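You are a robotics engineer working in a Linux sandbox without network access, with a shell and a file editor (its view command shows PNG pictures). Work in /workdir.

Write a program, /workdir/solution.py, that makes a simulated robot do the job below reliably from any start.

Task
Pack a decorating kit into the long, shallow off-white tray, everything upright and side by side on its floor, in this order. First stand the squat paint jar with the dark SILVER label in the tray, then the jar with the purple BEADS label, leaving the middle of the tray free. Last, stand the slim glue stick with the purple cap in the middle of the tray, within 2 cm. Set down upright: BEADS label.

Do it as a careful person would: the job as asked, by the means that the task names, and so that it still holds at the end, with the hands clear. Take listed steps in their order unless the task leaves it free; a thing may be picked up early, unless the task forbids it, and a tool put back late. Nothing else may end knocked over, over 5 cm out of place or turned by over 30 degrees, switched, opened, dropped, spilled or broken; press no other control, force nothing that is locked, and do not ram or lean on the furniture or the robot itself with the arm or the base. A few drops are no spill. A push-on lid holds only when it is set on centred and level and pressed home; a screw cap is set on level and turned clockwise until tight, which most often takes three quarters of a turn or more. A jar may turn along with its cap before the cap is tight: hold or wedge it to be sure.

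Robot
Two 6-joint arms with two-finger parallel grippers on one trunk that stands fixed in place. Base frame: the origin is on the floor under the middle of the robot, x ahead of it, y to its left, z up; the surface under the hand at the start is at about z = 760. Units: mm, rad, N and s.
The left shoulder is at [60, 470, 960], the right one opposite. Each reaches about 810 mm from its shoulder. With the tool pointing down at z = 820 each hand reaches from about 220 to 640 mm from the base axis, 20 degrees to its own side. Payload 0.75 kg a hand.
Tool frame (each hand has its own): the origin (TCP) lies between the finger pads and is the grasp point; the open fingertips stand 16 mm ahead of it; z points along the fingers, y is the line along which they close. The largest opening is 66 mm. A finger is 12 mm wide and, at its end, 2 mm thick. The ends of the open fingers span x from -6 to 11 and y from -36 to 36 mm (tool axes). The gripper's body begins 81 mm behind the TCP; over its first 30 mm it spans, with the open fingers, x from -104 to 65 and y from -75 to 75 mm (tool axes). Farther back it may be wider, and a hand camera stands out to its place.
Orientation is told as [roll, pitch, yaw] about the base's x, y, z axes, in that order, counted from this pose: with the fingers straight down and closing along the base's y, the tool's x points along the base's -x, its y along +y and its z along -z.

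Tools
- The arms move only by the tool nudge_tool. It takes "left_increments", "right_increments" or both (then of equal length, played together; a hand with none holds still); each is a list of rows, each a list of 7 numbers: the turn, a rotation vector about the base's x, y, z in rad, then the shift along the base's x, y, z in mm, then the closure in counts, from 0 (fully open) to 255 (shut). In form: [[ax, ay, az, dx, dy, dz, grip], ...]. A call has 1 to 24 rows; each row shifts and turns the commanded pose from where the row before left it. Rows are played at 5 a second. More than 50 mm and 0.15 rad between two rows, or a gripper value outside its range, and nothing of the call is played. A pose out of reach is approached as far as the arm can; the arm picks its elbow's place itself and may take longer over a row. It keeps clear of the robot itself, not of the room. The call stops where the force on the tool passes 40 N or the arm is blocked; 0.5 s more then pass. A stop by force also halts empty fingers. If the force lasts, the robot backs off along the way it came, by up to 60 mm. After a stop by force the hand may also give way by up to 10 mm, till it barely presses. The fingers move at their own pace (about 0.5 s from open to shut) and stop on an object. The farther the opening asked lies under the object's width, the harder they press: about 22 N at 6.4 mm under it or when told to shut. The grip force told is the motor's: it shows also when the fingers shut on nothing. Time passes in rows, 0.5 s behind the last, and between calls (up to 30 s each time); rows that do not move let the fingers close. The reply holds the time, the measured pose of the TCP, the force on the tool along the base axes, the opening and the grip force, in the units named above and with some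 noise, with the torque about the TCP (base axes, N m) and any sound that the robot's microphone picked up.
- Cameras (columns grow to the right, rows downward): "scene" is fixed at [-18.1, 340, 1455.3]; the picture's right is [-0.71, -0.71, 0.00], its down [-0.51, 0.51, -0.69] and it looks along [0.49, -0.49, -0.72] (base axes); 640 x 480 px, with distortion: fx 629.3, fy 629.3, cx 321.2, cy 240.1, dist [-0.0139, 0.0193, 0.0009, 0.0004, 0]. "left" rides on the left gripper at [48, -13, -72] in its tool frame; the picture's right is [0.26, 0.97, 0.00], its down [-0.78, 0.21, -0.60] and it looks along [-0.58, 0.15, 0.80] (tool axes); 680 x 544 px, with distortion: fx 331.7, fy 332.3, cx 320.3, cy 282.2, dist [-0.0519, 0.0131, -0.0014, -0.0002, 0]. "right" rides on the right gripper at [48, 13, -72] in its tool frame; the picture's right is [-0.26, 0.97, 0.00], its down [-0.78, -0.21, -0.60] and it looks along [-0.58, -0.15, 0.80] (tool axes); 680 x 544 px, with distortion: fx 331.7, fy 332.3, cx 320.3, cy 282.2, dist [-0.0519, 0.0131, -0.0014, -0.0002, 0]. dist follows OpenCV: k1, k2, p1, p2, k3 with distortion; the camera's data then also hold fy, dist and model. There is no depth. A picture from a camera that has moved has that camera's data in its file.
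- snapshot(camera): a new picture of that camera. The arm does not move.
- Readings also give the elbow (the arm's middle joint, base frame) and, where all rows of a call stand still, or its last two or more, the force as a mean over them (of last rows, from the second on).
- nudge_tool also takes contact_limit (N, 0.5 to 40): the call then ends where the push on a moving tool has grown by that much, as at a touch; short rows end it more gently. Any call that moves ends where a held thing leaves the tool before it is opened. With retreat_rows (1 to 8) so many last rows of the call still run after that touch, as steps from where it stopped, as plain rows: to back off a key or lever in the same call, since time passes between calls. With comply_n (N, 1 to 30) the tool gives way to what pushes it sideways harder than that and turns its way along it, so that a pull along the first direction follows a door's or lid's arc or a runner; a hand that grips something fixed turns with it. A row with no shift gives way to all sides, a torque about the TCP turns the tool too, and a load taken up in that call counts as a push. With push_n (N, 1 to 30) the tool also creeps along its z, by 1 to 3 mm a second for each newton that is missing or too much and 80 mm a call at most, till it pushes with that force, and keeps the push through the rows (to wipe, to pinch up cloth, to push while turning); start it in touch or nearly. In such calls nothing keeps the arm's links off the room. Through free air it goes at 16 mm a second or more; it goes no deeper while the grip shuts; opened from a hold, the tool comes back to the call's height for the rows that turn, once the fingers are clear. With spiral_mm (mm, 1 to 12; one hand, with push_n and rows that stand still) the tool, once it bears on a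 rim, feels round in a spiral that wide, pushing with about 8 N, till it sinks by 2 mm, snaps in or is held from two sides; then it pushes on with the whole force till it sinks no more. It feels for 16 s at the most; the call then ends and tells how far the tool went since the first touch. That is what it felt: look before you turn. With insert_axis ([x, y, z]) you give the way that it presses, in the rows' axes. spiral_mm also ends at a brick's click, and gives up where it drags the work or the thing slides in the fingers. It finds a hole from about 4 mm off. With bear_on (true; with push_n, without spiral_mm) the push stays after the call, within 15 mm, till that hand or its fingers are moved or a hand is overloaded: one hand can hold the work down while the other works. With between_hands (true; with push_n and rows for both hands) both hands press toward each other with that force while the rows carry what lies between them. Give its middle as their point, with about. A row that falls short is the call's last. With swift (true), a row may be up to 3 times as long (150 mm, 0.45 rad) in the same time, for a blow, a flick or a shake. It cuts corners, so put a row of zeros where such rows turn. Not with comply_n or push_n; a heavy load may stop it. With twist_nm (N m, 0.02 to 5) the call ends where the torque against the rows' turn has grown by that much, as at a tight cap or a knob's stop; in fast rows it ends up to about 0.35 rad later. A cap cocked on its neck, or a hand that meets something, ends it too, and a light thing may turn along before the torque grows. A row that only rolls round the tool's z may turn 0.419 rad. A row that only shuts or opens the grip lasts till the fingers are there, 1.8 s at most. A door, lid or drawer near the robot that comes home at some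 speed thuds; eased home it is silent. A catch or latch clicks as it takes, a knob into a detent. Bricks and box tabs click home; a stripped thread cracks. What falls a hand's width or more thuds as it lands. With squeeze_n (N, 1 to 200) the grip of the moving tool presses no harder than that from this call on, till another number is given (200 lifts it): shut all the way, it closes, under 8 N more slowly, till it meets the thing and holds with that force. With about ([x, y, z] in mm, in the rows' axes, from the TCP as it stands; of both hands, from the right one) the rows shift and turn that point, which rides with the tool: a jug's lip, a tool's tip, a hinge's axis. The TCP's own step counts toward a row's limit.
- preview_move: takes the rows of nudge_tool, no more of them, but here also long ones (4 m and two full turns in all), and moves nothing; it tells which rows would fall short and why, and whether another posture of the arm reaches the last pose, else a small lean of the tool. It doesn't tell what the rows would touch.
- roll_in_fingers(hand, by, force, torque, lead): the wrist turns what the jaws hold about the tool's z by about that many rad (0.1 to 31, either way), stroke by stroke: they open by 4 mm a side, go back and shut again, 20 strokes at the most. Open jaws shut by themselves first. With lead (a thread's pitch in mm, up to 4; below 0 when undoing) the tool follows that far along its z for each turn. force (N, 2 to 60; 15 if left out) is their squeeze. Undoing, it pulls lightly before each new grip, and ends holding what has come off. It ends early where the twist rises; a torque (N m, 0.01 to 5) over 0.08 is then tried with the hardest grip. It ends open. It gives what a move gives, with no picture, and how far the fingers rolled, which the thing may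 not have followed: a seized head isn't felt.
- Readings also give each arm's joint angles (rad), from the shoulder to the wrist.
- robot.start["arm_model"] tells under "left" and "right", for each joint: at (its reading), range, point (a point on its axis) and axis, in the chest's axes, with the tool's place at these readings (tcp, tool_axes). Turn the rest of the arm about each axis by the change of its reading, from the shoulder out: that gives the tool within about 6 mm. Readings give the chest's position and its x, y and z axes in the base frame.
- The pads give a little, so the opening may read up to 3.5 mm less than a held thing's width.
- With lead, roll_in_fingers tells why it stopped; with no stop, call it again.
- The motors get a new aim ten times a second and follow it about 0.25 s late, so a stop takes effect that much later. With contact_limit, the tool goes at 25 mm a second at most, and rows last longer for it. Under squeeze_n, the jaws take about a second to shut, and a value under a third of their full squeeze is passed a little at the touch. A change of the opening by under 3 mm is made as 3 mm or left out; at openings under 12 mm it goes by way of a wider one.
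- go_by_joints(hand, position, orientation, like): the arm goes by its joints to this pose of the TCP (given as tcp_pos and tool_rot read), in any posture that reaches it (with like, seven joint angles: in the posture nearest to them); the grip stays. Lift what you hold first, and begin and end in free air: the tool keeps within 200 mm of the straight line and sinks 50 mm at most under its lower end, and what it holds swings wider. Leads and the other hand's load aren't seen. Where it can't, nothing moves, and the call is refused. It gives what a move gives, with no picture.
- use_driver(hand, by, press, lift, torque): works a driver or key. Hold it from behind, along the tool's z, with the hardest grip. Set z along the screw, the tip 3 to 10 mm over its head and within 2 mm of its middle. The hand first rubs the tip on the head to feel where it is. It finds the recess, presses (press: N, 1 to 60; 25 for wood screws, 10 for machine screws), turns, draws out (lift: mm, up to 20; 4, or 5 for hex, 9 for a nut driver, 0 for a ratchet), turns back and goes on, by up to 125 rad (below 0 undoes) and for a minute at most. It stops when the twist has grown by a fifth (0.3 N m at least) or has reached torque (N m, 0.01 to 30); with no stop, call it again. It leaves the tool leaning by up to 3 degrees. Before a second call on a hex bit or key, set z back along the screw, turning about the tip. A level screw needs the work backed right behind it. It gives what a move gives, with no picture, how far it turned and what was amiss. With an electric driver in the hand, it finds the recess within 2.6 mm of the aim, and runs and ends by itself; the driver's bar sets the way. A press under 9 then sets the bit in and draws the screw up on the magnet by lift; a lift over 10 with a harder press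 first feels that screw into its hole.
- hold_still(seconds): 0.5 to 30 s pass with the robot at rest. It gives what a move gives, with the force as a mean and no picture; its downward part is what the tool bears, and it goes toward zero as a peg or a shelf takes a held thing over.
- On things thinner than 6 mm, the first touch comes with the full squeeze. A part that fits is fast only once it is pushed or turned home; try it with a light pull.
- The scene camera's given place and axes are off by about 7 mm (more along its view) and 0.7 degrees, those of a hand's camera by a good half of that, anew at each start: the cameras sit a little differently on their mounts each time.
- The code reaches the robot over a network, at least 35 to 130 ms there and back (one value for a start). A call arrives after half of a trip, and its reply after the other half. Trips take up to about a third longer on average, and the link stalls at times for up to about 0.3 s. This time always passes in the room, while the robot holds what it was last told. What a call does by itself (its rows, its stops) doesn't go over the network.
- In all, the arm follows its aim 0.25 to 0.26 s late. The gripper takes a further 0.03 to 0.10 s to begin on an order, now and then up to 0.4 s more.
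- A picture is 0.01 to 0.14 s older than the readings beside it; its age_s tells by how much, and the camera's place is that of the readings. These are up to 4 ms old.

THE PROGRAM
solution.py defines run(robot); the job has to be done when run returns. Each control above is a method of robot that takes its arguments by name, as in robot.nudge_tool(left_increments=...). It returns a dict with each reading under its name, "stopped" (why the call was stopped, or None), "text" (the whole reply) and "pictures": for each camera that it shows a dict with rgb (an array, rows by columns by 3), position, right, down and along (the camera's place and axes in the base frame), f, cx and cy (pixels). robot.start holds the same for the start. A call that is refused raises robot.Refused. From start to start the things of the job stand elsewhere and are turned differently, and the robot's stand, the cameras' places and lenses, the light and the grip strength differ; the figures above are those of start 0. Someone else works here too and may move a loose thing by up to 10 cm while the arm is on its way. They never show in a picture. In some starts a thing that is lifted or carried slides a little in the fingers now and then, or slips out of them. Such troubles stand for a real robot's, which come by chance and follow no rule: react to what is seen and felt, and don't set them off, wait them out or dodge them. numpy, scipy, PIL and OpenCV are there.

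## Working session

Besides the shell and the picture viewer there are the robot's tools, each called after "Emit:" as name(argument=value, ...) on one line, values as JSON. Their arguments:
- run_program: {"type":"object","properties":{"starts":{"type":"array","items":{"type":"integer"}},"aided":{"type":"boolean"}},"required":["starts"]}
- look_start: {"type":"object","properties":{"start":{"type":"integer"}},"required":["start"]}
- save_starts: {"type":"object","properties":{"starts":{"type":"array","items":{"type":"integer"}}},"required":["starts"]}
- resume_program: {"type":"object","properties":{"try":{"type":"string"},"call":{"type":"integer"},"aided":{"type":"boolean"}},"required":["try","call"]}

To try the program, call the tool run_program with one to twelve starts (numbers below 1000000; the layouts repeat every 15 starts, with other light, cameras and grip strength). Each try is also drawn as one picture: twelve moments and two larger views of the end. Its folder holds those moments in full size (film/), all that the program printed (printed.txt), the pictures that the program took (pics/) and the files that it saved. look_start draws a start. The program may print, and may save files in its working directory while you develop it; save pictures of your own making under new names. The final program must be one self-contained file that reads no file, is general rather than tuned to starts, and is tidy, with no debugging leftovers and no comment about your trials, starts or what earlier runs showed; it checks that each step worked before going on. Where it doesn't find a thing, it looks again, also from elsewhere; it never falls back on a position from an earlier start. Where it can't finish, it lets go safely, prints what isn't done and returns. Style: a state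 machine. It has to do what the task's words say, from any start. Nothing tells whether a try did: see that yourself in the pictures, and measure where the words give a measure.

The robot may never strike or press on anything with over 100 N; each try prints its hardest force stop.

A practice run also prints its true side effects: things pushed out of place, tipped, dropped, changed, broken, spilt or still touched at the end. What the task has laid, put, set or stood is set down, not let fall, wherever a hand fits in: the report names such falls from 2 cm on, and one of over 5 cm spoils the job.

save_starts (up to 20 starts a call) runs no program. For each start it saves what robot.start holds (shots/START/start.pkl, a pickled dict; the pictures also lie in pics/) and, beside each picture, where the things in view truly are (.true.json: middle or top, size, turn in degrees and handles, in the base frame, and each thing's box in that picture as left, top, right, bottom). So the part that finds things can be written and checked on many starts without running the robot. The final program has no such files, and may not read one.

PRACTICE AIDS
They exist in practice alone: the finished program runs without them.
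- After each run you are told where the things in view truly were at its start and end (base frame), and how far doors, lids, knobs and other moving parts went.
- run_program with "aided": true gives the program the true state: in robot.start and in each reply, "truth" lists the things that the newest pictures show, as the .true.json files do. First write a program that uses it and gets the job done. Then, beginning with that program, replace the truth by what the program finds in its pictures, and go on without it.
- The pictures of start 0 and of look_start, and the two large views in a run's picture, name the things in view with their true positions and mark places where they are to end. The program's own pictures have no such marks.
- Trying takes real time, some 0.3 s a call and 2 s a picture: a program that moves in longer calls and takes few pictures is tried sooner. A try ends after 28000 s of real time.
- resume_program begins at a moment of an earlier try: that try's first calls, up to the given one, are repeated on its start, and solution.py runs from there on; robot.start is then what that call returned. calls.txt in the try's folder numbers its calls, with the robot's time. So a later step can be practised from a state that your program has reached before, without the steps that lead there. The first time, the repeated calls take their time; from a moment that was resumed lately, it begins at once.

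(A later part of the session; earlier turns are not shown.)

```bash
cd /workdir && cat src/3_arm.py src/4_belief.py
```

```text
# ---------------------------------------------------------------- arms

class MotionStopped(Exception):
    """A move ended early, on a force or because what the hand held has left it."""


class Arm:
    """One arm: its kinematics, and moves that lead each joint by what its friction holds back."""

    JOINTS = [0, 1, 3, 4, 5, 6]
    WAIST, SHOULDER, ELBOW, ROLL, WRIST = range(5)

    def __init__(self, robot, hand):
        self.robot, self.hand = robot, hand
        model, chest = robot.start["arm_model"][hand], np.array(robot.start["chest position"])
        self.points = np.array(model["point"])[self.JOINTS] + chest
        axes = np.array(model["axis"])[self.JOINTS]
        self.axes = axes / np.linalg.norm(axes, axis=1)[:, None]
        self.reference = np.array(model["at"])[self.JOINTS]
        self.home = Pose(Rotation.from_matrix(np.array(model["tool_axes"]).T).as_matrix(), np.array(model["tcp"]) + chest)
        self.shoulder = self.points[self.SHOULDER]
        self.hand_length = np.linalg.norm(self.home.p - self.points[self.WRIST])
        self.read(robot.start)
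        self.command = Pose(TOOL_DOWN, self.home.p + [2.0, 0.0, 5.0])
        self.opening = FULL_GAP
        self.lead_up = np.array([2.0, 8.0, 4.0, 3.0, 4.0, 4.0]) * 1e-3
        self.lead_down = np.array([-2.0, -34.0, -12.0, -3.0, -6.0, -4.0]) * 1e-3

    def read(self, reply):
        self.q = np.array(reply[self.hand + "_joint angles"])[self.JOINTS]
        self.gap = reply[self.hand + "_finger_gap"]
        self.grip_force = reply[self.hand + "_grip_force"]
        axes = Rotation.from_euler("xyz", reply[self.hand + "_tool_rot"]).as_matrix() @ TOOL_DOWN
        self.reading = Pose(axes, np.array(reply[self.hand + "_tcp_pos"]))

    def chain(self, q):
        """The tool's pose at these joint angles, with a point on each joint's axis and that axis."""
        link, points, axes = Pose(np.eye(3), np.zeros(3)), [], []
        for point, axis, angle in zip(self.points, self.axes, q - self.reference):
            points.append(link.apply(point))
            axes.append(link.R @ axis)
            rotation = turn(axis * angle)
            link = link @ Pose(rotation, point - rotation @ point)
        return link @ self.home, np.array(points), np.array(axes)

    def solve(self, goal, q):
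        """The joint angles near q that bring the tool to a pose."""
        for _ in range(40):
            tool, points, axes = self.chain(q)
            error = np.concatenate([goal.p - tool.p, 200.0 * turn_vector(goal.R @ tool.R.T)])
            if np.abs(error).max() < 0.01:
                break
            jacobian = np.vstack([np.cross(axes, tool.p - points).T, 200.0 * axes.T])
            change = np.linalg.solve(jacobian.T @ jacobian + 4.0 * np.eye(6), jacobian.T @ error)
            q = q + change * min(1.0, 0.3 / np.abs(change).max())
        return q

    def posture(self, tool):
        """For a pose of the tool: the wrist's distance from the shoulder, and the wrist's three angles."""
        wrist = tool.p - self.hand_length * tool.R[:, 2] - self.shoulder
        stretch = np.linalg.norm(wrist)
        dip = np.arccos(min(stretch / 606.0, 1.0)) - np.arcsin(wrist[2] / stretch)
        forearm = turn(bearing(wrist) * UP) @ turn([0.0, dip, 0.0])
        local = forearm.T @ tool.R
        bend = np.arccos(np.clip(local[0, 2], -1.0, 1.0))
        return stretch, np.arctan2(local[1, 2], -local[2, 2]), bend, np.arctan2(local[0, 1], -local[0, 0])

    def lead(self):
        """How far each joint's command lies from its reading."""
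        return self.solve(self.command, self.q) - self.q

    def play(self, commands, rests):
        """Send joint commands as rows, and then some rows that stand still."""
        poses = []
        for q in commands:
            poses += (poses[-1] if poses else self.command).steps_to(self.chain(q)[0], 45.0, 0.14)
        poses += [poses[-1]] * rests
        grip = int(round(255 * (1 - self.opening / FULL_GAP)))
        for first in range(0, len(poses), 24):
            chunk = poses[first:first + 24]
            rows = [[*turn_vector(b.R @ a.R.T).tolist(), *(b.p - a.p).tolist(), grip]
                    for a, b in zip([self.command] + chunk, chunk)]
            reply = self.robot.nudge_tool(**{self.hand + "_increments": rows})
            self.read(reply)
            self.command = self.reading if reply["stopped"] else chunk[-1]
            if reply["stopped"]:
                raise MotionStopped(reply["stopped"])

    def follow(self, path):
        """Bring the joints' readings along a path, and learn from where they end."""
        lead, last, travel, commands = self.lead(), self.q, np.zeros(6), []
        for q in path:
            change = q - last
            wanted = np.where(change > 0, self.lead_up, self.lead_down)
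            lead = lead + np.clip(wanted - lead, -8 * np.abs(change), 8 * np.abs(change))
            travel = np.where(change * travel > 0, travel + change, change)
            commands.append(q + lead)
            last = q
        self.play(commands, rests=1)
        self.learn(np.where(np.abs(travel) > 0.015, np.sign(travel), 0.0))

    def learn(self, directions):
        """Note the lead of the joints that have just moved in these directions."""
        surprise = self.lead() - np.where(directions > 0, self.lead_up, self.lead_down)
        surprise = np.clip(surprise, -0.03, 0.03) * (directions != 0)
        shared = np.array([0.6, 0.1, 0.5, 0.6, 0.6, 0.6])
        self.lead_up += surprise * np.where(directions > 0, 0.8, shared)
        self.lead_down += surprise * np.where(directions < 0, 0.8, shared)

    def resting_command(self):
        """A command in the middle of each joint's dead band, under which none of them creeps."""
        return self.q + (self.lead_up + self.lead_down) / 2

    def trim(self, changes):
        """Turn single joints by a little. All but the waist take a run-up, since they jump from rest."""
        rest = self.resting_command()
        rest[self.SHOULDER] = (self.q + self.lead())[self.SHOULDER]
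        back, goal, directions = rest.copy(), rest.copy(), np.zeros(6)
        for joint, change in changes.items():
            directions[joint] = np.sign(change)
            goal[joint] = self.q[joint] + change + (self.lead_up if change > 0 else self.lead_down)[joint]
            if joint != self.WAIST:
                back[joint] = goal[joint] - directions[joint] * max(0.04, abs(change))
        before = self.q
        self.play([back, back, (back + goal) / 2, goal], rests=1)
        directions[self.WAIST] *= abs(self.q - before)[self.WAIST] > 0.001
        self.learn(directions)

    def dip(self, angle):
        """Lower the hand by the shoulder alone, so that the other joints' friction plays no part."""
        start = self.resting_command()
        start[self.SHOULDER] = self.q[self.SHOULDER] + self.lead_up[self.SHOULDER]
        count = max(1, int(np.ceil(angle / 0.008)))
        self.play([start + np.eye(6)[self.SHOULDER] * angle * (k + 1) / count for k in range(count)], rests=1)

    def set_opening(self, opening):
        self.opening = opening
        self.play([self.resting_command()], rests=3)


# ---------------------------------------------------------------- what is where

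@dataclass
class Fit:
    """The filter's state after fitting outlines, and how well they agree with the picture."""
    x: np.ndarray
    P: np.ndarray
    inliers: float = 0.0
    support: float = 0.0  # share of the uncovered outline that has its edge in place
    pinned: bool = False  # whether those edges face enough ways to fix the place
    surprise: float = 0.0  # squared distance from the state before, in standard deviations

    def merit(self):
        return self.support if self.inliers > 9.0 and self.surprise < 25.0 else 0.0


class Belief:
    """A Kalman filter over the errors of the joints and cameras and the poses of the things."""

    def __init__(self, arms, views):
        self.arms = arms
        names = ["scene", *HANDS, *(hand + " mount" for hand in HANDS), *SHAPES]
        self.slot = {name: slice(6 * k, 6 * k + 6) for k, name in enumerate(names)}
        self.x = np.zeros(6 * len(names))
        self.P = np.zeros((len(self.x), len(self.x)))
        self.loosen("scene", [6.0] * 3 + [0.009] * 3)
        for hand in HANDS:
            self.loosen(hand, [0.015, 0.02, 0.02, 0.035, 0.035, 0.04])
            self.loosen(hand + " mount", [4.5, 3.0, 4.5] + [0.005] * 3)
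        self.scene = views["scene"].given
        self.mounts = {hand: arms[hand].chain(arms[hand].q)[0].inverse() @ views[hand].given for hand in HANDS}
        self.last_q = {hand: arms[hand].q for hand in HANDS}
        self.base = {}
        self.holder = {}

    def loosen(self, name, deviations):
        self.P[self.slot[name], self.slot[name]] += np.diag(np.square(deviations))

    def put(self, name, pose, deviations, holder=None):
        """Start a thing afresh at a pose in the base frame, or in the tool frame of the hand that holds it."""
        slot = self.slot[name]
        self.x[slot], self.P[slot, :], self.P[:, slot] = 0.0, 0.0, 0.0
        self.base[name], self.holder[name] = pose, holder
        self.loosen(name, deviations)

    def forget(self, name):
        self.base.pop(name, None)
        self.holder.pop(name, None)

    def knows(self, name):
        return name in self.base

    def drift(self, hand):
        """Play and sag change as the arm moves."""
        moved = np.abs(self.arms[hand].q - self.last_q[hand])
        self.last_q[hand] = self.arms[hand].q
        play = np.array([1.2, 0.5, 0.7, 1.5, 1.0, 1.0]) * 1e-3 * np.minimum(1.0, 0.3 + moved / 0.01)
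        self.loosen(hand, np.hypot(play, 0.003 * np.sqrt(moved.max())))

    # Each of the following gives a pose, and the twist that a change of the state gives it.

    def tool_twists(self, hand, x):
        arm = self.arms[hand]
        tool, points, axes = arm.chain(arm.q + x[self.slot[hand]])
        twists = np.zeros((6, len(x)))
        twists[:, self.slot[hand]] = np.vstack([np.cross(points, axes).T, axes.T])
        return tool, twists

    def part_twists(self, name, base, pivot, hand, x):
        parent, twists = self.tool_twists(hand, x) if hand else (Pose(np.eye(3), np.zeros(3)), np.zeros((6, len(x))))
        shift, rotation = x[self.slot[name]][:3], turn(x[self.slot[name]][3:])
        pivot = base.apply(pivot)
        pose = parent @ Pose(rotation @ base.R, rotation @ (base.p - pivot) + pivot + shift)
        lever = skew(parent.apply(pivot + shift)) @ parent.R
        twists[:, self.slot[name]] = np.block([[parent.R, lever], [np.zeros((3, 3)), parent.R]])
        return pose, twists

    def camera_twists(self, camera, x):
        if camera == "scene":
            return self.part_twists("scene", self.scene, np.zeros(3), None, x)
        return self.part_twists(camera + " mount", self.mounts[camera], np.zeros(3), camera, x)

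    def body_twists(self, name, x):
        if name in HANDS:
            return self.tool_twists(name, x)
        return self.part_twists(name, self.base[name], SHAPES[name].grip_z * UP, self.holder[name], x)

    def pose(self, name):
        """The pose of a thing, or of a hand's tool, in the base frame."""
        return self.body_twists(name, self.x)[0]

    def camera(self, camera):
        return self.camera_twists(camera, self.x)[0]

    def joint_error(self, hand):
        return self.x[self.slot[hand]]

    def spread(self, name, camera):
        """How uncertain a thing's place is as seen from a camera, in the worst direction."""
        pose, twists = self.body_twists(name, self.x)
        middle = pose.apply(SHAPES[name].grip_z * UP)
        moves = np.hstack([np.eye(3), -skew(middle)]) @ (twists - self.camera_twists(camera, self.x)[1])
        return np.sqrt(np.linalg.eigvalsh(moves @ self.P @ moves.T)[-1])

    def copy(self):
        other = copy.copy(self)
        other.x, other.P, other.base, other.holder = self.x.copy(), self.P.copy(), dict(self.base), dict(self.holder)
        return other

    def fit(self, view, name, features, mask, guess=None, reaches=(5, 3, 2, 2)):
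        """Fit the features' outlines to a picture, beginning at a guessed pose. Changes nothing."""
        x = self.x
        for reach in reaches:
            relative = self.camera_twists(view.camera, x)[0].inverse() @ (guess or self.body_twists(name, x)[0])
            guess, expected, misses, clear = None, *view.measure(features, relative, mask, reach)
            if clear.sum() < 8:
                return Fit(self.x, self.P)
            edges, misses = expected[clear], misses[clear]
            edges.pixels += misses[:, None] * edges.normals
            tolerance = np.hypot(0.6, 0.2 * view.focal[0] / relative.apply(edges.points)[:, 2])
            for _ in range(3):
                weights = 1 / (1 + (misses / np.maximum(tolerance, reach / 3)) ** 2)
                errors, slopes = self.edge_errors(view, name, edges, x)
                # All edges may lie a little too far in or out together.
                weighted = slopes.T * weights - np.outer(slopes.T @ weights, weights) / (weights.sum() + 6.0)
                gain = np.linalg.inv(np.eye(len(x)) + weighted @ slopes @ self.P)
                pull = gain @ weighted @ (slopes @ (x - self.x) - errors)
                x = self.x + self.P @ pull
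                misses = self.edge_errors(view, name, edges, x)[0]
        agreement = np.exp(-0.5 * (misses / tolerance) ** 2)
        share, facing = agreement.sum() / len(expected), edges.normals.T * agreement @ edges.normals
        weakest = np.linalg.eigvals(np.linalg.solve(expected.normals.T @ expected.normals + 2.0 * np.eye(2),
                                                    facing + 2.0 * share * np.eye(2))).real.min()
        P = self.P @ gain
        return Fit(x, (P + P.T) / 2, agreement.sum(), np.sqrt(share * weakest), np.linalg.eigvalsh(facing)[0] > 2.0,
                   pull @ self.P @ pull)

    def edge_errors(self, view, name, edges, x):
        """How far each outline point lies outside its edge, in pixels, and how that changes with the state."""
        camera, camera_twists = self.camera_twists(view.camera, x)
        body, body_twists = self.body_twists(name, x)
        world = body.apply(edges.points)
        seen = camera.inverse().apply(world)
        pixels = view.project(seen)
        slope = np.column_stack([((view.project(seen + 0.01 * axis) - pixels) * edges.normals).sum(axis=1) / 0.01
                                 for axis in np.eye(3)]) @ camera.R.T
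        slopes = np.hstack([slope, np.cross(world, slope)]) @ (body_twists - camera_twists)
        return ((pixels - edges.pixels) * edges.normals).sum(axis=1), slopes

    def accept(self, fit):
        self.x, self.P = fit.x.copy(), fit.P.copy()
```

```bash
cd /workdir && cat src/5_eyes.py src/6_plan.py
```

```text
# ---------------------------------------------------------------- looking

SEEN, MOVED, HIDDEN, MISSING = "seen", "moved", "hidden", "missing"
TABLE_MIDDLE = np.array([450.0, 0.0, TABLE_Z])


class Eyes:
    """Takes pictures and keeps the belief up to date with them."""

    def __init__(self, robot, arms):
        self.robot, self.arms = robot, arms
        self.first_views = {camera: View(camera, picture) for camera, picture in robot.start["pictures"].items()}
        self.belief = Belief(arms, self.first_views)
        self.uncalibrated, self.lost_at = set(HANDS), {}

    def snap(self, camera):
        if camera in HANDS:
            self.belief.drift(camera)
        return View(camera, self.robot.snapshot(camera=camera)["pictures"][camera])

    def lose(self, name):
        """Give up a thing's place, and keep it only as the place to search first."""
        self.lost_at[name] = self.belief.pose(name).apply(SHAPES[name].grip_z * UP)
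        self.belief.forget(name)

    def robot_solids(self, hand, own_camera):
        arm, tool = self.arms[hand], self.belief.pose(hand)
        solids = [tool.apply(on_finger(part, side, arm.gap)) for part in (FINGER_END, FINGER_ROOT) for side in (-1, 1)]
        if own_camera:
            return solids
        solids.append(tool.apply(box([-45, 45], [-75, 75], [-60, -125])))
        solids.append(tool.apply(box([-104, 65], [-30, 30], [-75, -150])))
        joints = arm.chain(arm.q + self.belief.joint_error(hand))[1][[Arm.SHOULDER, Arm.ELBOW, Arm.WRIST]]
        ends = [*joints, tool.apply(-120.0 * UP)]
        corners = box([-35, 35], [-35, 35], [-35, 35])
        return solids + [np.vstack([a + corners, b + corners]) for a, b in zip(ends, ends[1:])]

    def mask(self, view, skip):
        """The part of a picture that neither the robot nor the other known things cover."""
        belief = self.belief
        solids = [solid for hand in HANDS for solid in self.robot_solids(hand, hand == view.camera)]
        solids += [belief.pose(name).apply(SHAPES[name].body) for name in ORDER if name != skip and belief.knows(name)]
        to_camera = belief.camera(view.camera).inverse()
        return view.open_mask([to_camera.apply(solid) for solid in solids])

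    def calibrate_fingers(self, view):
        """Find how the hand's camera sits, from where its fingers appear."""
        hand = view.camera
        features = [finger_feature(side, self.arms[hand].gap) for side in (-1, 1)]
        fit = self.belief.fit(view, hand, features, view.open_mask([]), reaches=(30, 20, 14, 10, 6, 4, 2, 2))
        if fit.support > 0.5 and fit.surprise < 30.0:
            self.belief.accept(fit)
            self.uncalibrated.discard(hand)

    # finding things anew

    def freedom(self, name, pose):
        """How far a newly found thing may be from a pose: on the bare table its height and tilt are known."""
        if name == "tray":
            return [40.0, 40.0, 0.0, 0.0, 0.0, 0.3]
        spin = 0.3 * is_lying(pose)
        if self.belief.knows("tray"):
            body = (self.belief.pose("tray").inverse() @ pose).apply(SHAPES[name].body)
            if np.all((body.min(axis=0)[:2] < TRAY_HALF) & (body.max(axis=0)[:2] > -TRAY_HALF)):
                return [40.0, 40.0, 6.0, 0.1, 0.1, spin]
        return [40.0, 40.0, 0.0, 0.0, 0.0, spin]

    def nearness(self, place):
        """1 where the hands work with ease, falling to 0 where they cannot reach."""
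        stretch = min(flat_length(place - arm.shoulder) for arm in self.arms.values())
        return min(1.0, (620.0 / stretch) ** 2) if place[0] > 150.0 and 170.0 < stretch < 760.0 else 0.0

    def likeness(self, view, name, pose, mask):
        """How well a picture fits a thing apart from its outline: an even lid, and a patterned body under it."""
        shape, relative = SHAPES[name], self.belief.camera(view.camera).inverse() @ pose
        if name == "tray" or (name == "glue" and not is_lying(pose)):
            return 1.0
        side = np.array([shape.radius * heading(bearing(relative.inverse().p) + angle) + z * UP
                         for angle in np.linspace(-1.2, 1.2, 17) for z in np.linspace(3.0, shape.label_top, 12)])
        pixels = view.project(relative.apply(side))
        shows = view.sample(mask * view.open_mask([relative.apply(shape.feature.points)]), pixels) > 0.5
        pattern = np.ptp(np.percentile(view.sample(view.light, pixels[shows]), [4, 96])) if shows.sum() > 25 else 0.2
        likeness = np.clip(pattern / 0.25, 0.3, 1.0)
        if name != "glue" and not is_lying(pose):
            top = np.vstack([ring(radius, shape.height, 12) for radius in (6.0, 13.0, 20.0)])
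            lid = np.nan_to_num(view.sample(view.light, view.project(relative.apply(top))))
            likeness *= np.percentile(lid, 90) < 0.72 and np.ptp(np.percentile(lid, [10, 90])) < 0.12
        return likeness

    def candidates(self, view, name, around, reach, lying):
        """Poses in which a thing may stand or lie around a place, as (merit, pose)."""
        shape, trial, mask, found = SHAPES[name], self.belief.copy(), self.mask(view, name), []
        if lying:
            start = Pose(LYING, np.array([around[0] - shape.grip_z, around[1], TABLE_Z + shape.radius]))
            yaws = np.radians(np.arange(0, 360, 12))
        else:
            start = upright([around[0], around[1], TABLE_Z])
            yaws = np.radians(np.arange(0, 180, 6)) if name == "tray" else [0.0]
        hits = view.scan(shape.feature, trial.camera(view.camera), start, reach, yaws, mask)
        for score, hit in islice((pair for pair in hits if self.nearness(pair[1].p)), 6):
            trial.x, trial.P = self.belief.x.copy(), self.belief.P.copy()
            trial.put(name, hit, self.freedom(name, hit))
            fit = trial.fit(view, name, [shape.feature], mask, reaches=(8, 5, 3, 2, 2))
            if fit.pinned and fit.merit():
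                trial.accept(fit)
                pose = trial.pose(name)
                weight = min(1.0, score / 0.6) * self.nearness(pose.p) * self.likeness(view, name, pose, mask)
                found.append((fit.merit() * weight, pose))
        return found

    def settle(self, view, name, pose):
        """Believe a thing to be where a picture shows it, whatever was believed before."""
        self.belief.put(name, pose, self.freedom(name, pose))
        self.belief.accept(self.belief.fit(view, name, [SHAPES[name].feature], self.mask(view, name)))
        self.lost_at.pop(name, None)

    def discover(self, view, names):
        """Search a picture for things whose place is not known; gives the names of those found."""
        options, found = [], set()
        for name in names:
            searches = [(TABLE_MIDDLE, 900.0, False)]
            if name in self.lost_at and name != "tray":
                searches.append((self.lost_at[name], 320.0, True))
            options += [(merit, name, pose) for search in searches for merit, pose in self.candidates(view, name, *search)]
        for merit, name, pose in sorted(options, key=lambda option: -option[0]):
            if merit < (0.33 if name == "tray" else 0.47) or name in found:
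                continue
            top = (self.belief.camera(view.camera).inverse() @ pose).apply(SHAPES[name].feature.points)
            if np.mean(view.sample(self.mask(view, name), view.project(top)) > 0.5) > 0.3:
                self.settle(view, name, pose)
                found.add(name)
        return found

    # following known things

    def track(self, view, name):
        """Fit a known thing where it is expected, or else where someone may have moved it."""
        belief, feature = self.belief, SHAPES[name].feature
        camera, pose, mask = belief.camera(view.camera), belief.pose(name), self.mask(view, name)
        sight = camera.p - pose.apply(SHAPES[name].height * UP)
        slope = sight[2] / np.linalg.norm(sight)
        outline = view.outline(feature, camera.inverse() @ pose)
        shown = len(view.uncovered(outline, mask))
        if slope < {"tray": 0.25, "glue": 0.0}.get(name, 0.33) or shown < max(14, 0.15 * len(outline)):
            return HIDDEN
        fits = [belief.fit(view, name, [feature], mask)]
        if fits[0].merit() < 0.7:
            reach = np.clip(3.0 * belief.spread(name, view.camera) / max(slope, 0.4), 10.0, 70.0)
            yaws = [-0.07, 0.0, 0.07] if name == "tray" or is_lying(pose) else [0.0]
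            fits += [belief.fit(view, name, [feature], mask, hit, (8, 5, 3, 2, 2))
                     for _, hit in islice(view.scan(feature, camera, pose, reach, yaws, mask), 2)]
        best = max(fits, key=Fit.merit)
        if best.merit() > 0.45 and (best.pinned or belief.spread(name, view.camera) < 4.0):
            belief.accept(best)
            return SEEN if best.pinned else HIDDEN
        merit, found = max(self.candidates(view, name, pose.p, 130.0, False), key=lambda pair: pair[0], default=(0.0, None))
        if merit > 0.55:
            self.settle(view, name, found)
            return MOVED
        return MISSING if shown > 0.4 * len(outline) and best.merit() <= 0.45 else HIDDEN

    def track_held(self, view, name):
        """Fit the thing in the fingers, allowing for it to have slid or swung between them."""
        belief, features, mask = self.belief, [SHAPES[name].feature], self.mask(view, name)
        belief.loosen(name, [0.3, 0.1, 0.3, 0.002, 0.004, 0.002])
        fit = belief.fit(view, name, features, mask, reaches=(10, 5, 3, 2))
        if fit.merit() > 0.6 and fit.surprise < 9.0:
            belief.accept(fit)
            return SEEN
        belief.loosen(name, [4.0, 0.3, 4.0, 0.01, 0.1, 0.02])
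        pose = belief.pose(name)
        fit = max((belief.fit(view, name, features, mask, pose.shifted(-slide * UP), (16, 10, 5, 3, 2))
                   for slide in (0.0, 4.0, 8.0, 13.0, 19.0)), key=Fit.merit)
        if fit.merit() < 0.4:
            return MISSING
        belief.accept(fit)
        return MOVED

    def look(self, camera, doubtful, skip):
        """Take a picture and fit the things in it, the nearest first; tells how it went with each.

        A doubtful thing that a hand's camera misses is searched for anew.
        """
        view, belief = self.snap(camera), self.belief
        if camera in self.uncalibrated and camera not in belief.holder.values():
            self.calibrate_fingers(view)
        results = dict.fromkeys(SHAPES, HIDDEN)
        names = [name for name in SHAPES if belief.knows(name) and name not in skip]
        for name in sorted(names, key=lambda name: np.linalg.norm(belief.pose(name).p - belief.camera(camera).p)):
            if belief.holder[name] == camera:
                results[name] = self.track_held(view, name)
            elif not belief.holder[name]:
                results[name] = self.track(view, name)
                if results[name] == MISSING and name in doubtful and camera in HANDS and not any(belief.holder.values()):
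                    self.lose(name)
        unknown = [name for name in SHAPES if not belief.knows(name) and name not in skip]
        results.update(dict.fromkeys(self.discover(view, unknown), MOVED))
        return results


# ---------------------------------------------------------------- planning

LEANS = np.radians([0, 8, 15, 20, 25, 30, 35, 40, 45, 50, 55, 60, 66, 72])
SWINGS = np.radians([0, -15, 15, -30, 30, -45, 45, -65, 65])
ALL_SWINGS = np.radians(np.arange(-180, 180, 20))
TRAVEL_Z = 930.0
LOOKOUT_Z = 990.0
CARRY_HEIGHT = 32.0
STAND_OFF = 100.0


@dataclass
class Leg:
    """One pick and set-down. The fingers keep their lean to the thing, and head as given at the two places."""
    cost: float = np.inf
    hand: str = ""
    lean: float = 0.0
    pick_yaw: float = 0.0
    place_yaw: float = 0.0
    spot: np.ndarray = None  # a place on the table; none for the thing's seat in the tray


def grip_pose(name, thing, yaw, lean):
    """The tool's pose when it holds a thing by its lid or cap, with the fingertips clear of the table."""
    axes = tool_axes(yaw, lean)
    tool = thing @ Pose(axes, SHAPES[name].grip_z * UP - axes @ PINCH)
    return tool.shifted(max(0.0, TABLE_Z + 16.0 - tool.apply(PINCH)[2]) * UP)


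def drawn_back(tool, distance):
    return tool.shifted(-distance * tool.R[:, 2])


def opening_for(name, spare):
    return min(FULL_GAP, SHAPES[name].grip_width + spare)


def as_obstacle(name, pose):
    """An upright cylinder round a thing, as (middle, radius, top)."""
    body = pose.apply(SHAPES[name].body)
    middle = (body.min(axis=0) + body.max(axis=0)) / 2
    return middle, flat_length(body - middle).max(), body[:, 2].max()


def clearance(points, obstacles):
    """The least distance of points from upright cylinders."""
    least = np.inf
    for middle, radius, top in obstacles:
        aside, above = flat_length(points - middle) - radius, points[:, 2] - top
        distance = np.where((aside > 0) & (above > 0), np.hypot(aside, above), np.maximum(aside, above))
        least = min(least, distance.min())
    return least


class Planner:
    """Chooses hands, leans, headings and ways that stay within reach and clear of the other things."""

    def __init__(self, arms, belief):
        self.arms, self.belief = arms, belief
        self.silver_side = heading(0.0)  # points from the middle of the tray toward the end for the SILVER jar
        self.first_places = {}

    def obstacles(self, skip):
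        return [as_obstacle(name, self.belief.pose(name)) for name in ORDER if name != skip and self.belief.knows(name)]

    def seat(self, name):
        """Where a thing's foot is to stand in the tray: the stick goes halfway between the jars."""
        tray, shape = self.belief.pose("tray"), SHAPES[name]
        axis = tray.R[:, 0] * (1.0 if tray.R[:, 0] @ self.silver_side > 0 else -1.0)
        along = shape.seat if name == "silver" else -shape.seat
        if name == "glue" and self.belief.knows("silver") and self.belief.knows("beads"):
            jars = sum((self.belief.pose(jar).p - tray.p) @ axis for jar in ("silver", "beads"))
            along = np.clip((jars - SHAPES["silver"].radius + SHAPES["beads"].radius) / 2, -7.0, 7.0)
        return tray.p + along * axis + (shape.seat_z - TABLE_Z) * UP

    def strain(self, hand, tool):
        """How awkward a pose is for an arm; infinite where it is out of reach or the gripper meets the table."""
        stretch, roll, bend, spin = self.arms[hand].posture(tool)
        if not (215.0 < stretch < 592.0 and 0.2 < bend < 2.05 and abs(roll) < 1.9 and abs(spin) < 2.7) \
                or tool.apply(GRIPPER_BODY)[:, 2].min() < TABLE_Z + 12.0:
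            return np.inf
        return (max(0.0, stretch - 555.0) / 20) ** 2 + (max(0.0, 0.55 - bend) / 0.15) ** 2

    def grips(self, hand, name, thing, lean, yaws, gap, obstacles):
        """The feasible ones of some (cost, yaw) grips on a thing, as (cost, yaw, tool), the best first."""
        skin, found = hand_skin(gap), []
        for cost, yaw in yaws:
            tool = grip_pose(name, thing, yaw, lean)
            cost += max(self.strain(hand, pose) for pose in (tool, drawn_back(tool, STAND_OFF)))
            if cost < np.inf:
                room = min(clearance(drawn_back(tool, back).apply(skin), obstacles) for back in (0.0, 25.0, 60.0, STAND_OFF))
                if room > 1.0:
                    found.append((cost + (max(0.0, 20.0 - room) / 7) ** 2, yaw, tool))
        return sorted(found, key=lambda grip: grip[0])

    def arrival(self, hand, name, lean, start, foot, obstacles, righting):
        """(cost, yaw) of the best way to stand a held thing at a place, coming from a pose of the tool."""
        if clearance(foot[None], obstacles) < SHAPES[name].radius:
            return np.inf, 0.0
        outward = bearing(foot - self.arms[hand].shoulder) + np.pi * (lean < 0)
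        yaws = [(swing ** 2 / 2, outward + swing) for swing in ALL_SWINGS] if righting \
            else [(3.0 * abs(swing), outward + swing) for swing in SWINGS]
        for cost, yaw, tool in self.grips(hand, name, upright(foot), lean, yaws, opening_for(name, 10.0), obstacles):
            if all(self.strain(hand, pose.shifted(CARRY_HEIGHT * UP)) < np.inf for pose in start.steps_to(tool, 80.0, 0.2)):
                return cost, yaw
        return np.inf, 0.0

    def leg(self, name, thing, foot, obstacles, favoured_swing=0.0):
        """The best leg from a thing's pose to standing at a place. A lying thing is taken from the side of its top."""
        best, lying = Leg(), is_lying(thing)
        leans = [sign * lean for lean in LEANS[LEANS > 0.5] for sign in (1, -1)] if lying else LEANS
        for hand, lean in product(HANDS, leans):
            if lying:
                cost, yaws = ((abs(lean) - 0.9) / 0.4) ** 2, [(0.0, np.pi * (lean < 0))]
            else:
                outward = bearing(thing.p - self.arms[hand].shoulder)
                cost, yaws = ((lean - 0.2) / 0.3) ** 2, [(3.0 * abs(swing - favoured_swing), outward + swing) for swing in SWINGS]
            picks = self.grips(hand, name, thing, lean, yaws, opening_for(name, 16.0), obstacles) if cost < best.cost else []
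            if picks and cost + picks[0][0] < best.cost:
                pick_cost, pick_yaw, tool = picks[0]
                place_cost, place_yaw = self.arrival(hand, name, lean, tool, foot, obstacles, lying)
                if cost + pick_cost + place_cost < best.cost:
                    best = Leg(cost + pick_cost + place_cost, hand, lean, pick_yaw, place_yaw)
        return best

    def free_spots(self, name):
        """Places on the bare table between those where the kit was first found."""
        obstacles, spots = self.obstacles(name), []
        if self.belief.knows("tray"):
            obstacles += [(self.belief.pose("tray").apply(np.array([x, 0.0, 0.0])), 45.0, FLOOR_Z) for x in (-55, 0, 55)]
        for (a, b), share in product(combinations(self.first_places.values(), 2), (0.0, 1.0, 0.5, 0.25, 0.75)):
            spot = np.array([*(a + share * (b - a))[:2], TABLE_Z])
            if clearance(spot[None] - 100.0 * UP, obstacles) > SHAPES[name].radius + 25.0 \
                    and all(flat_length(spot - other) > 40.0 for other in spots):
                spots.append(spot)
        return spots

    def next_leg(self, name, favoured_swing):
        """Straight to the seat where that works; else by way of a spot on the table."""
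        thing, seat, obstacles = self.belief.pose(name), self.seat(name), self.obstacles(name)
        best = Leg() if is_lying(thing) else self.leg(name, thing, seat, obstacles, favoured_swing)
        if best.cost > 22.0:
            for spot in self.free_spots(name):
                first = self.leg(name, thing, spot, obstacles, favoured_swing)
                first.cost += 6.0 + flat_length(spot - thing.p) / 100
                if first.cost < best.cost:
                    first.cost += self.leg(name, upright(spot), seat, obstacles).cost
                    best = min(best, replace(first, spot=spot), key=lambda leg: leg.cost)
        return best

    def choose_ends(self):
        """Give the SILVER jar the end of the tray that makes the whole job easiest."""
        def total(side):
            self.silver_side, cost = side, 0.0
            poses = {name: self.belief.pose(name) for name in ORDER if self.belief.knows(name)}
            for name in [name for name in ("silver", "beads") if name in poses]:
                others = [as_obstacle(other, pose) for other, pose in poses.items() if other != name]
                cost += min(30.0, self.leg(name, poses[name], self.seat(name), others).cost)
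                poses[name] = upright(self.seat(name))
            return cost
        axis = self.belief.pose("tray").R[:, 0]
        self.silver_side = min((axis, -axis), key=total)

    def carry_way(self, hand, name, goal, gate):
        """Poses that take a held thing low over the table to its goal, or to beside it along the gate."""
        start = self.belief.pose(hand)
        held = start.inverse() @ self.belief.pose(name)
        body = np.vstack([ring(SHAPES[name].radius, z, 16) for z in np.linspace(0, SHAPES[name].height, 4)])
        skin, obstacles = np.vstack([hand_skin(self.arms[hand].gap), held.apply(body)]), self.obstacles(name)
        ends = [(pose.p, clearance(pose.apply(skin), obstacles)) for pose in (start, goal)]
        across = heading(bearing(goal.p - start.p) + np.pi / 2)
        best = (np.inf, [goal])
        for rise, bulge, side in product((0.0, 30.0, 60.0, 90.0), (0, -40, 40, -80, 80, -120, 120), (0, -65, 65)):
            cost = rise / 15 + abs(bulge) / 80 + abs(side) / 130
            if cost >= best[0]:
                continue
            end = goal.shifted(side * gate)
            first, last = start.shifted(rise * UP), end.shifted(rise * UP)
            way = [first, first.toward(last, 0.5).shifted(bulge * across), last, end]
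            samples = [pose for a, b in zip([start] + way, way + [goal]) for pose in a.steps_to(b, 12.0, 0.2)]
            lack = max(min(22.0, *(room + 0.15 * np.linalg.norm(pose.p - place) for place, room in ends))
                       - clearance(pose.apply(skin), obstacles) for pose in samples)
            cost += (max(0.0, lack) / 2.5) ** 2 + min(50.0, max(self.strain(hand, pose) for pose in way))
            if cost < best[0]:
                best = (cost, way)
        return best[1]

    def lookouts(self, places):
        """Hands and their poses that overlook some places: from straight on first, then from the sides."""
        for swing, place in product((0.0, 0.7, -0.7), places):
            for hand in sorted(HANDS, key=lambda hand: flat_length(place - self.arms[hand].shoulder)):
                yaw = bearing(place - self.arms[hand].shoulder) + swing
                for lean, back in ((0.15, 100.0), (0.45, 210.0), (0.0, 50.0)):
                    tool = Pose(tool_axes(yaw, lean), np.array([*(place - back * heading(yaw))[:2], LOOKOUT_Z]))
                    if self.strain(hand, tool) < 2.0 and flat_length(tool.p - self.arms[hand].shoulder) > 200.0:
                        yield hand, tool
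                        break
```

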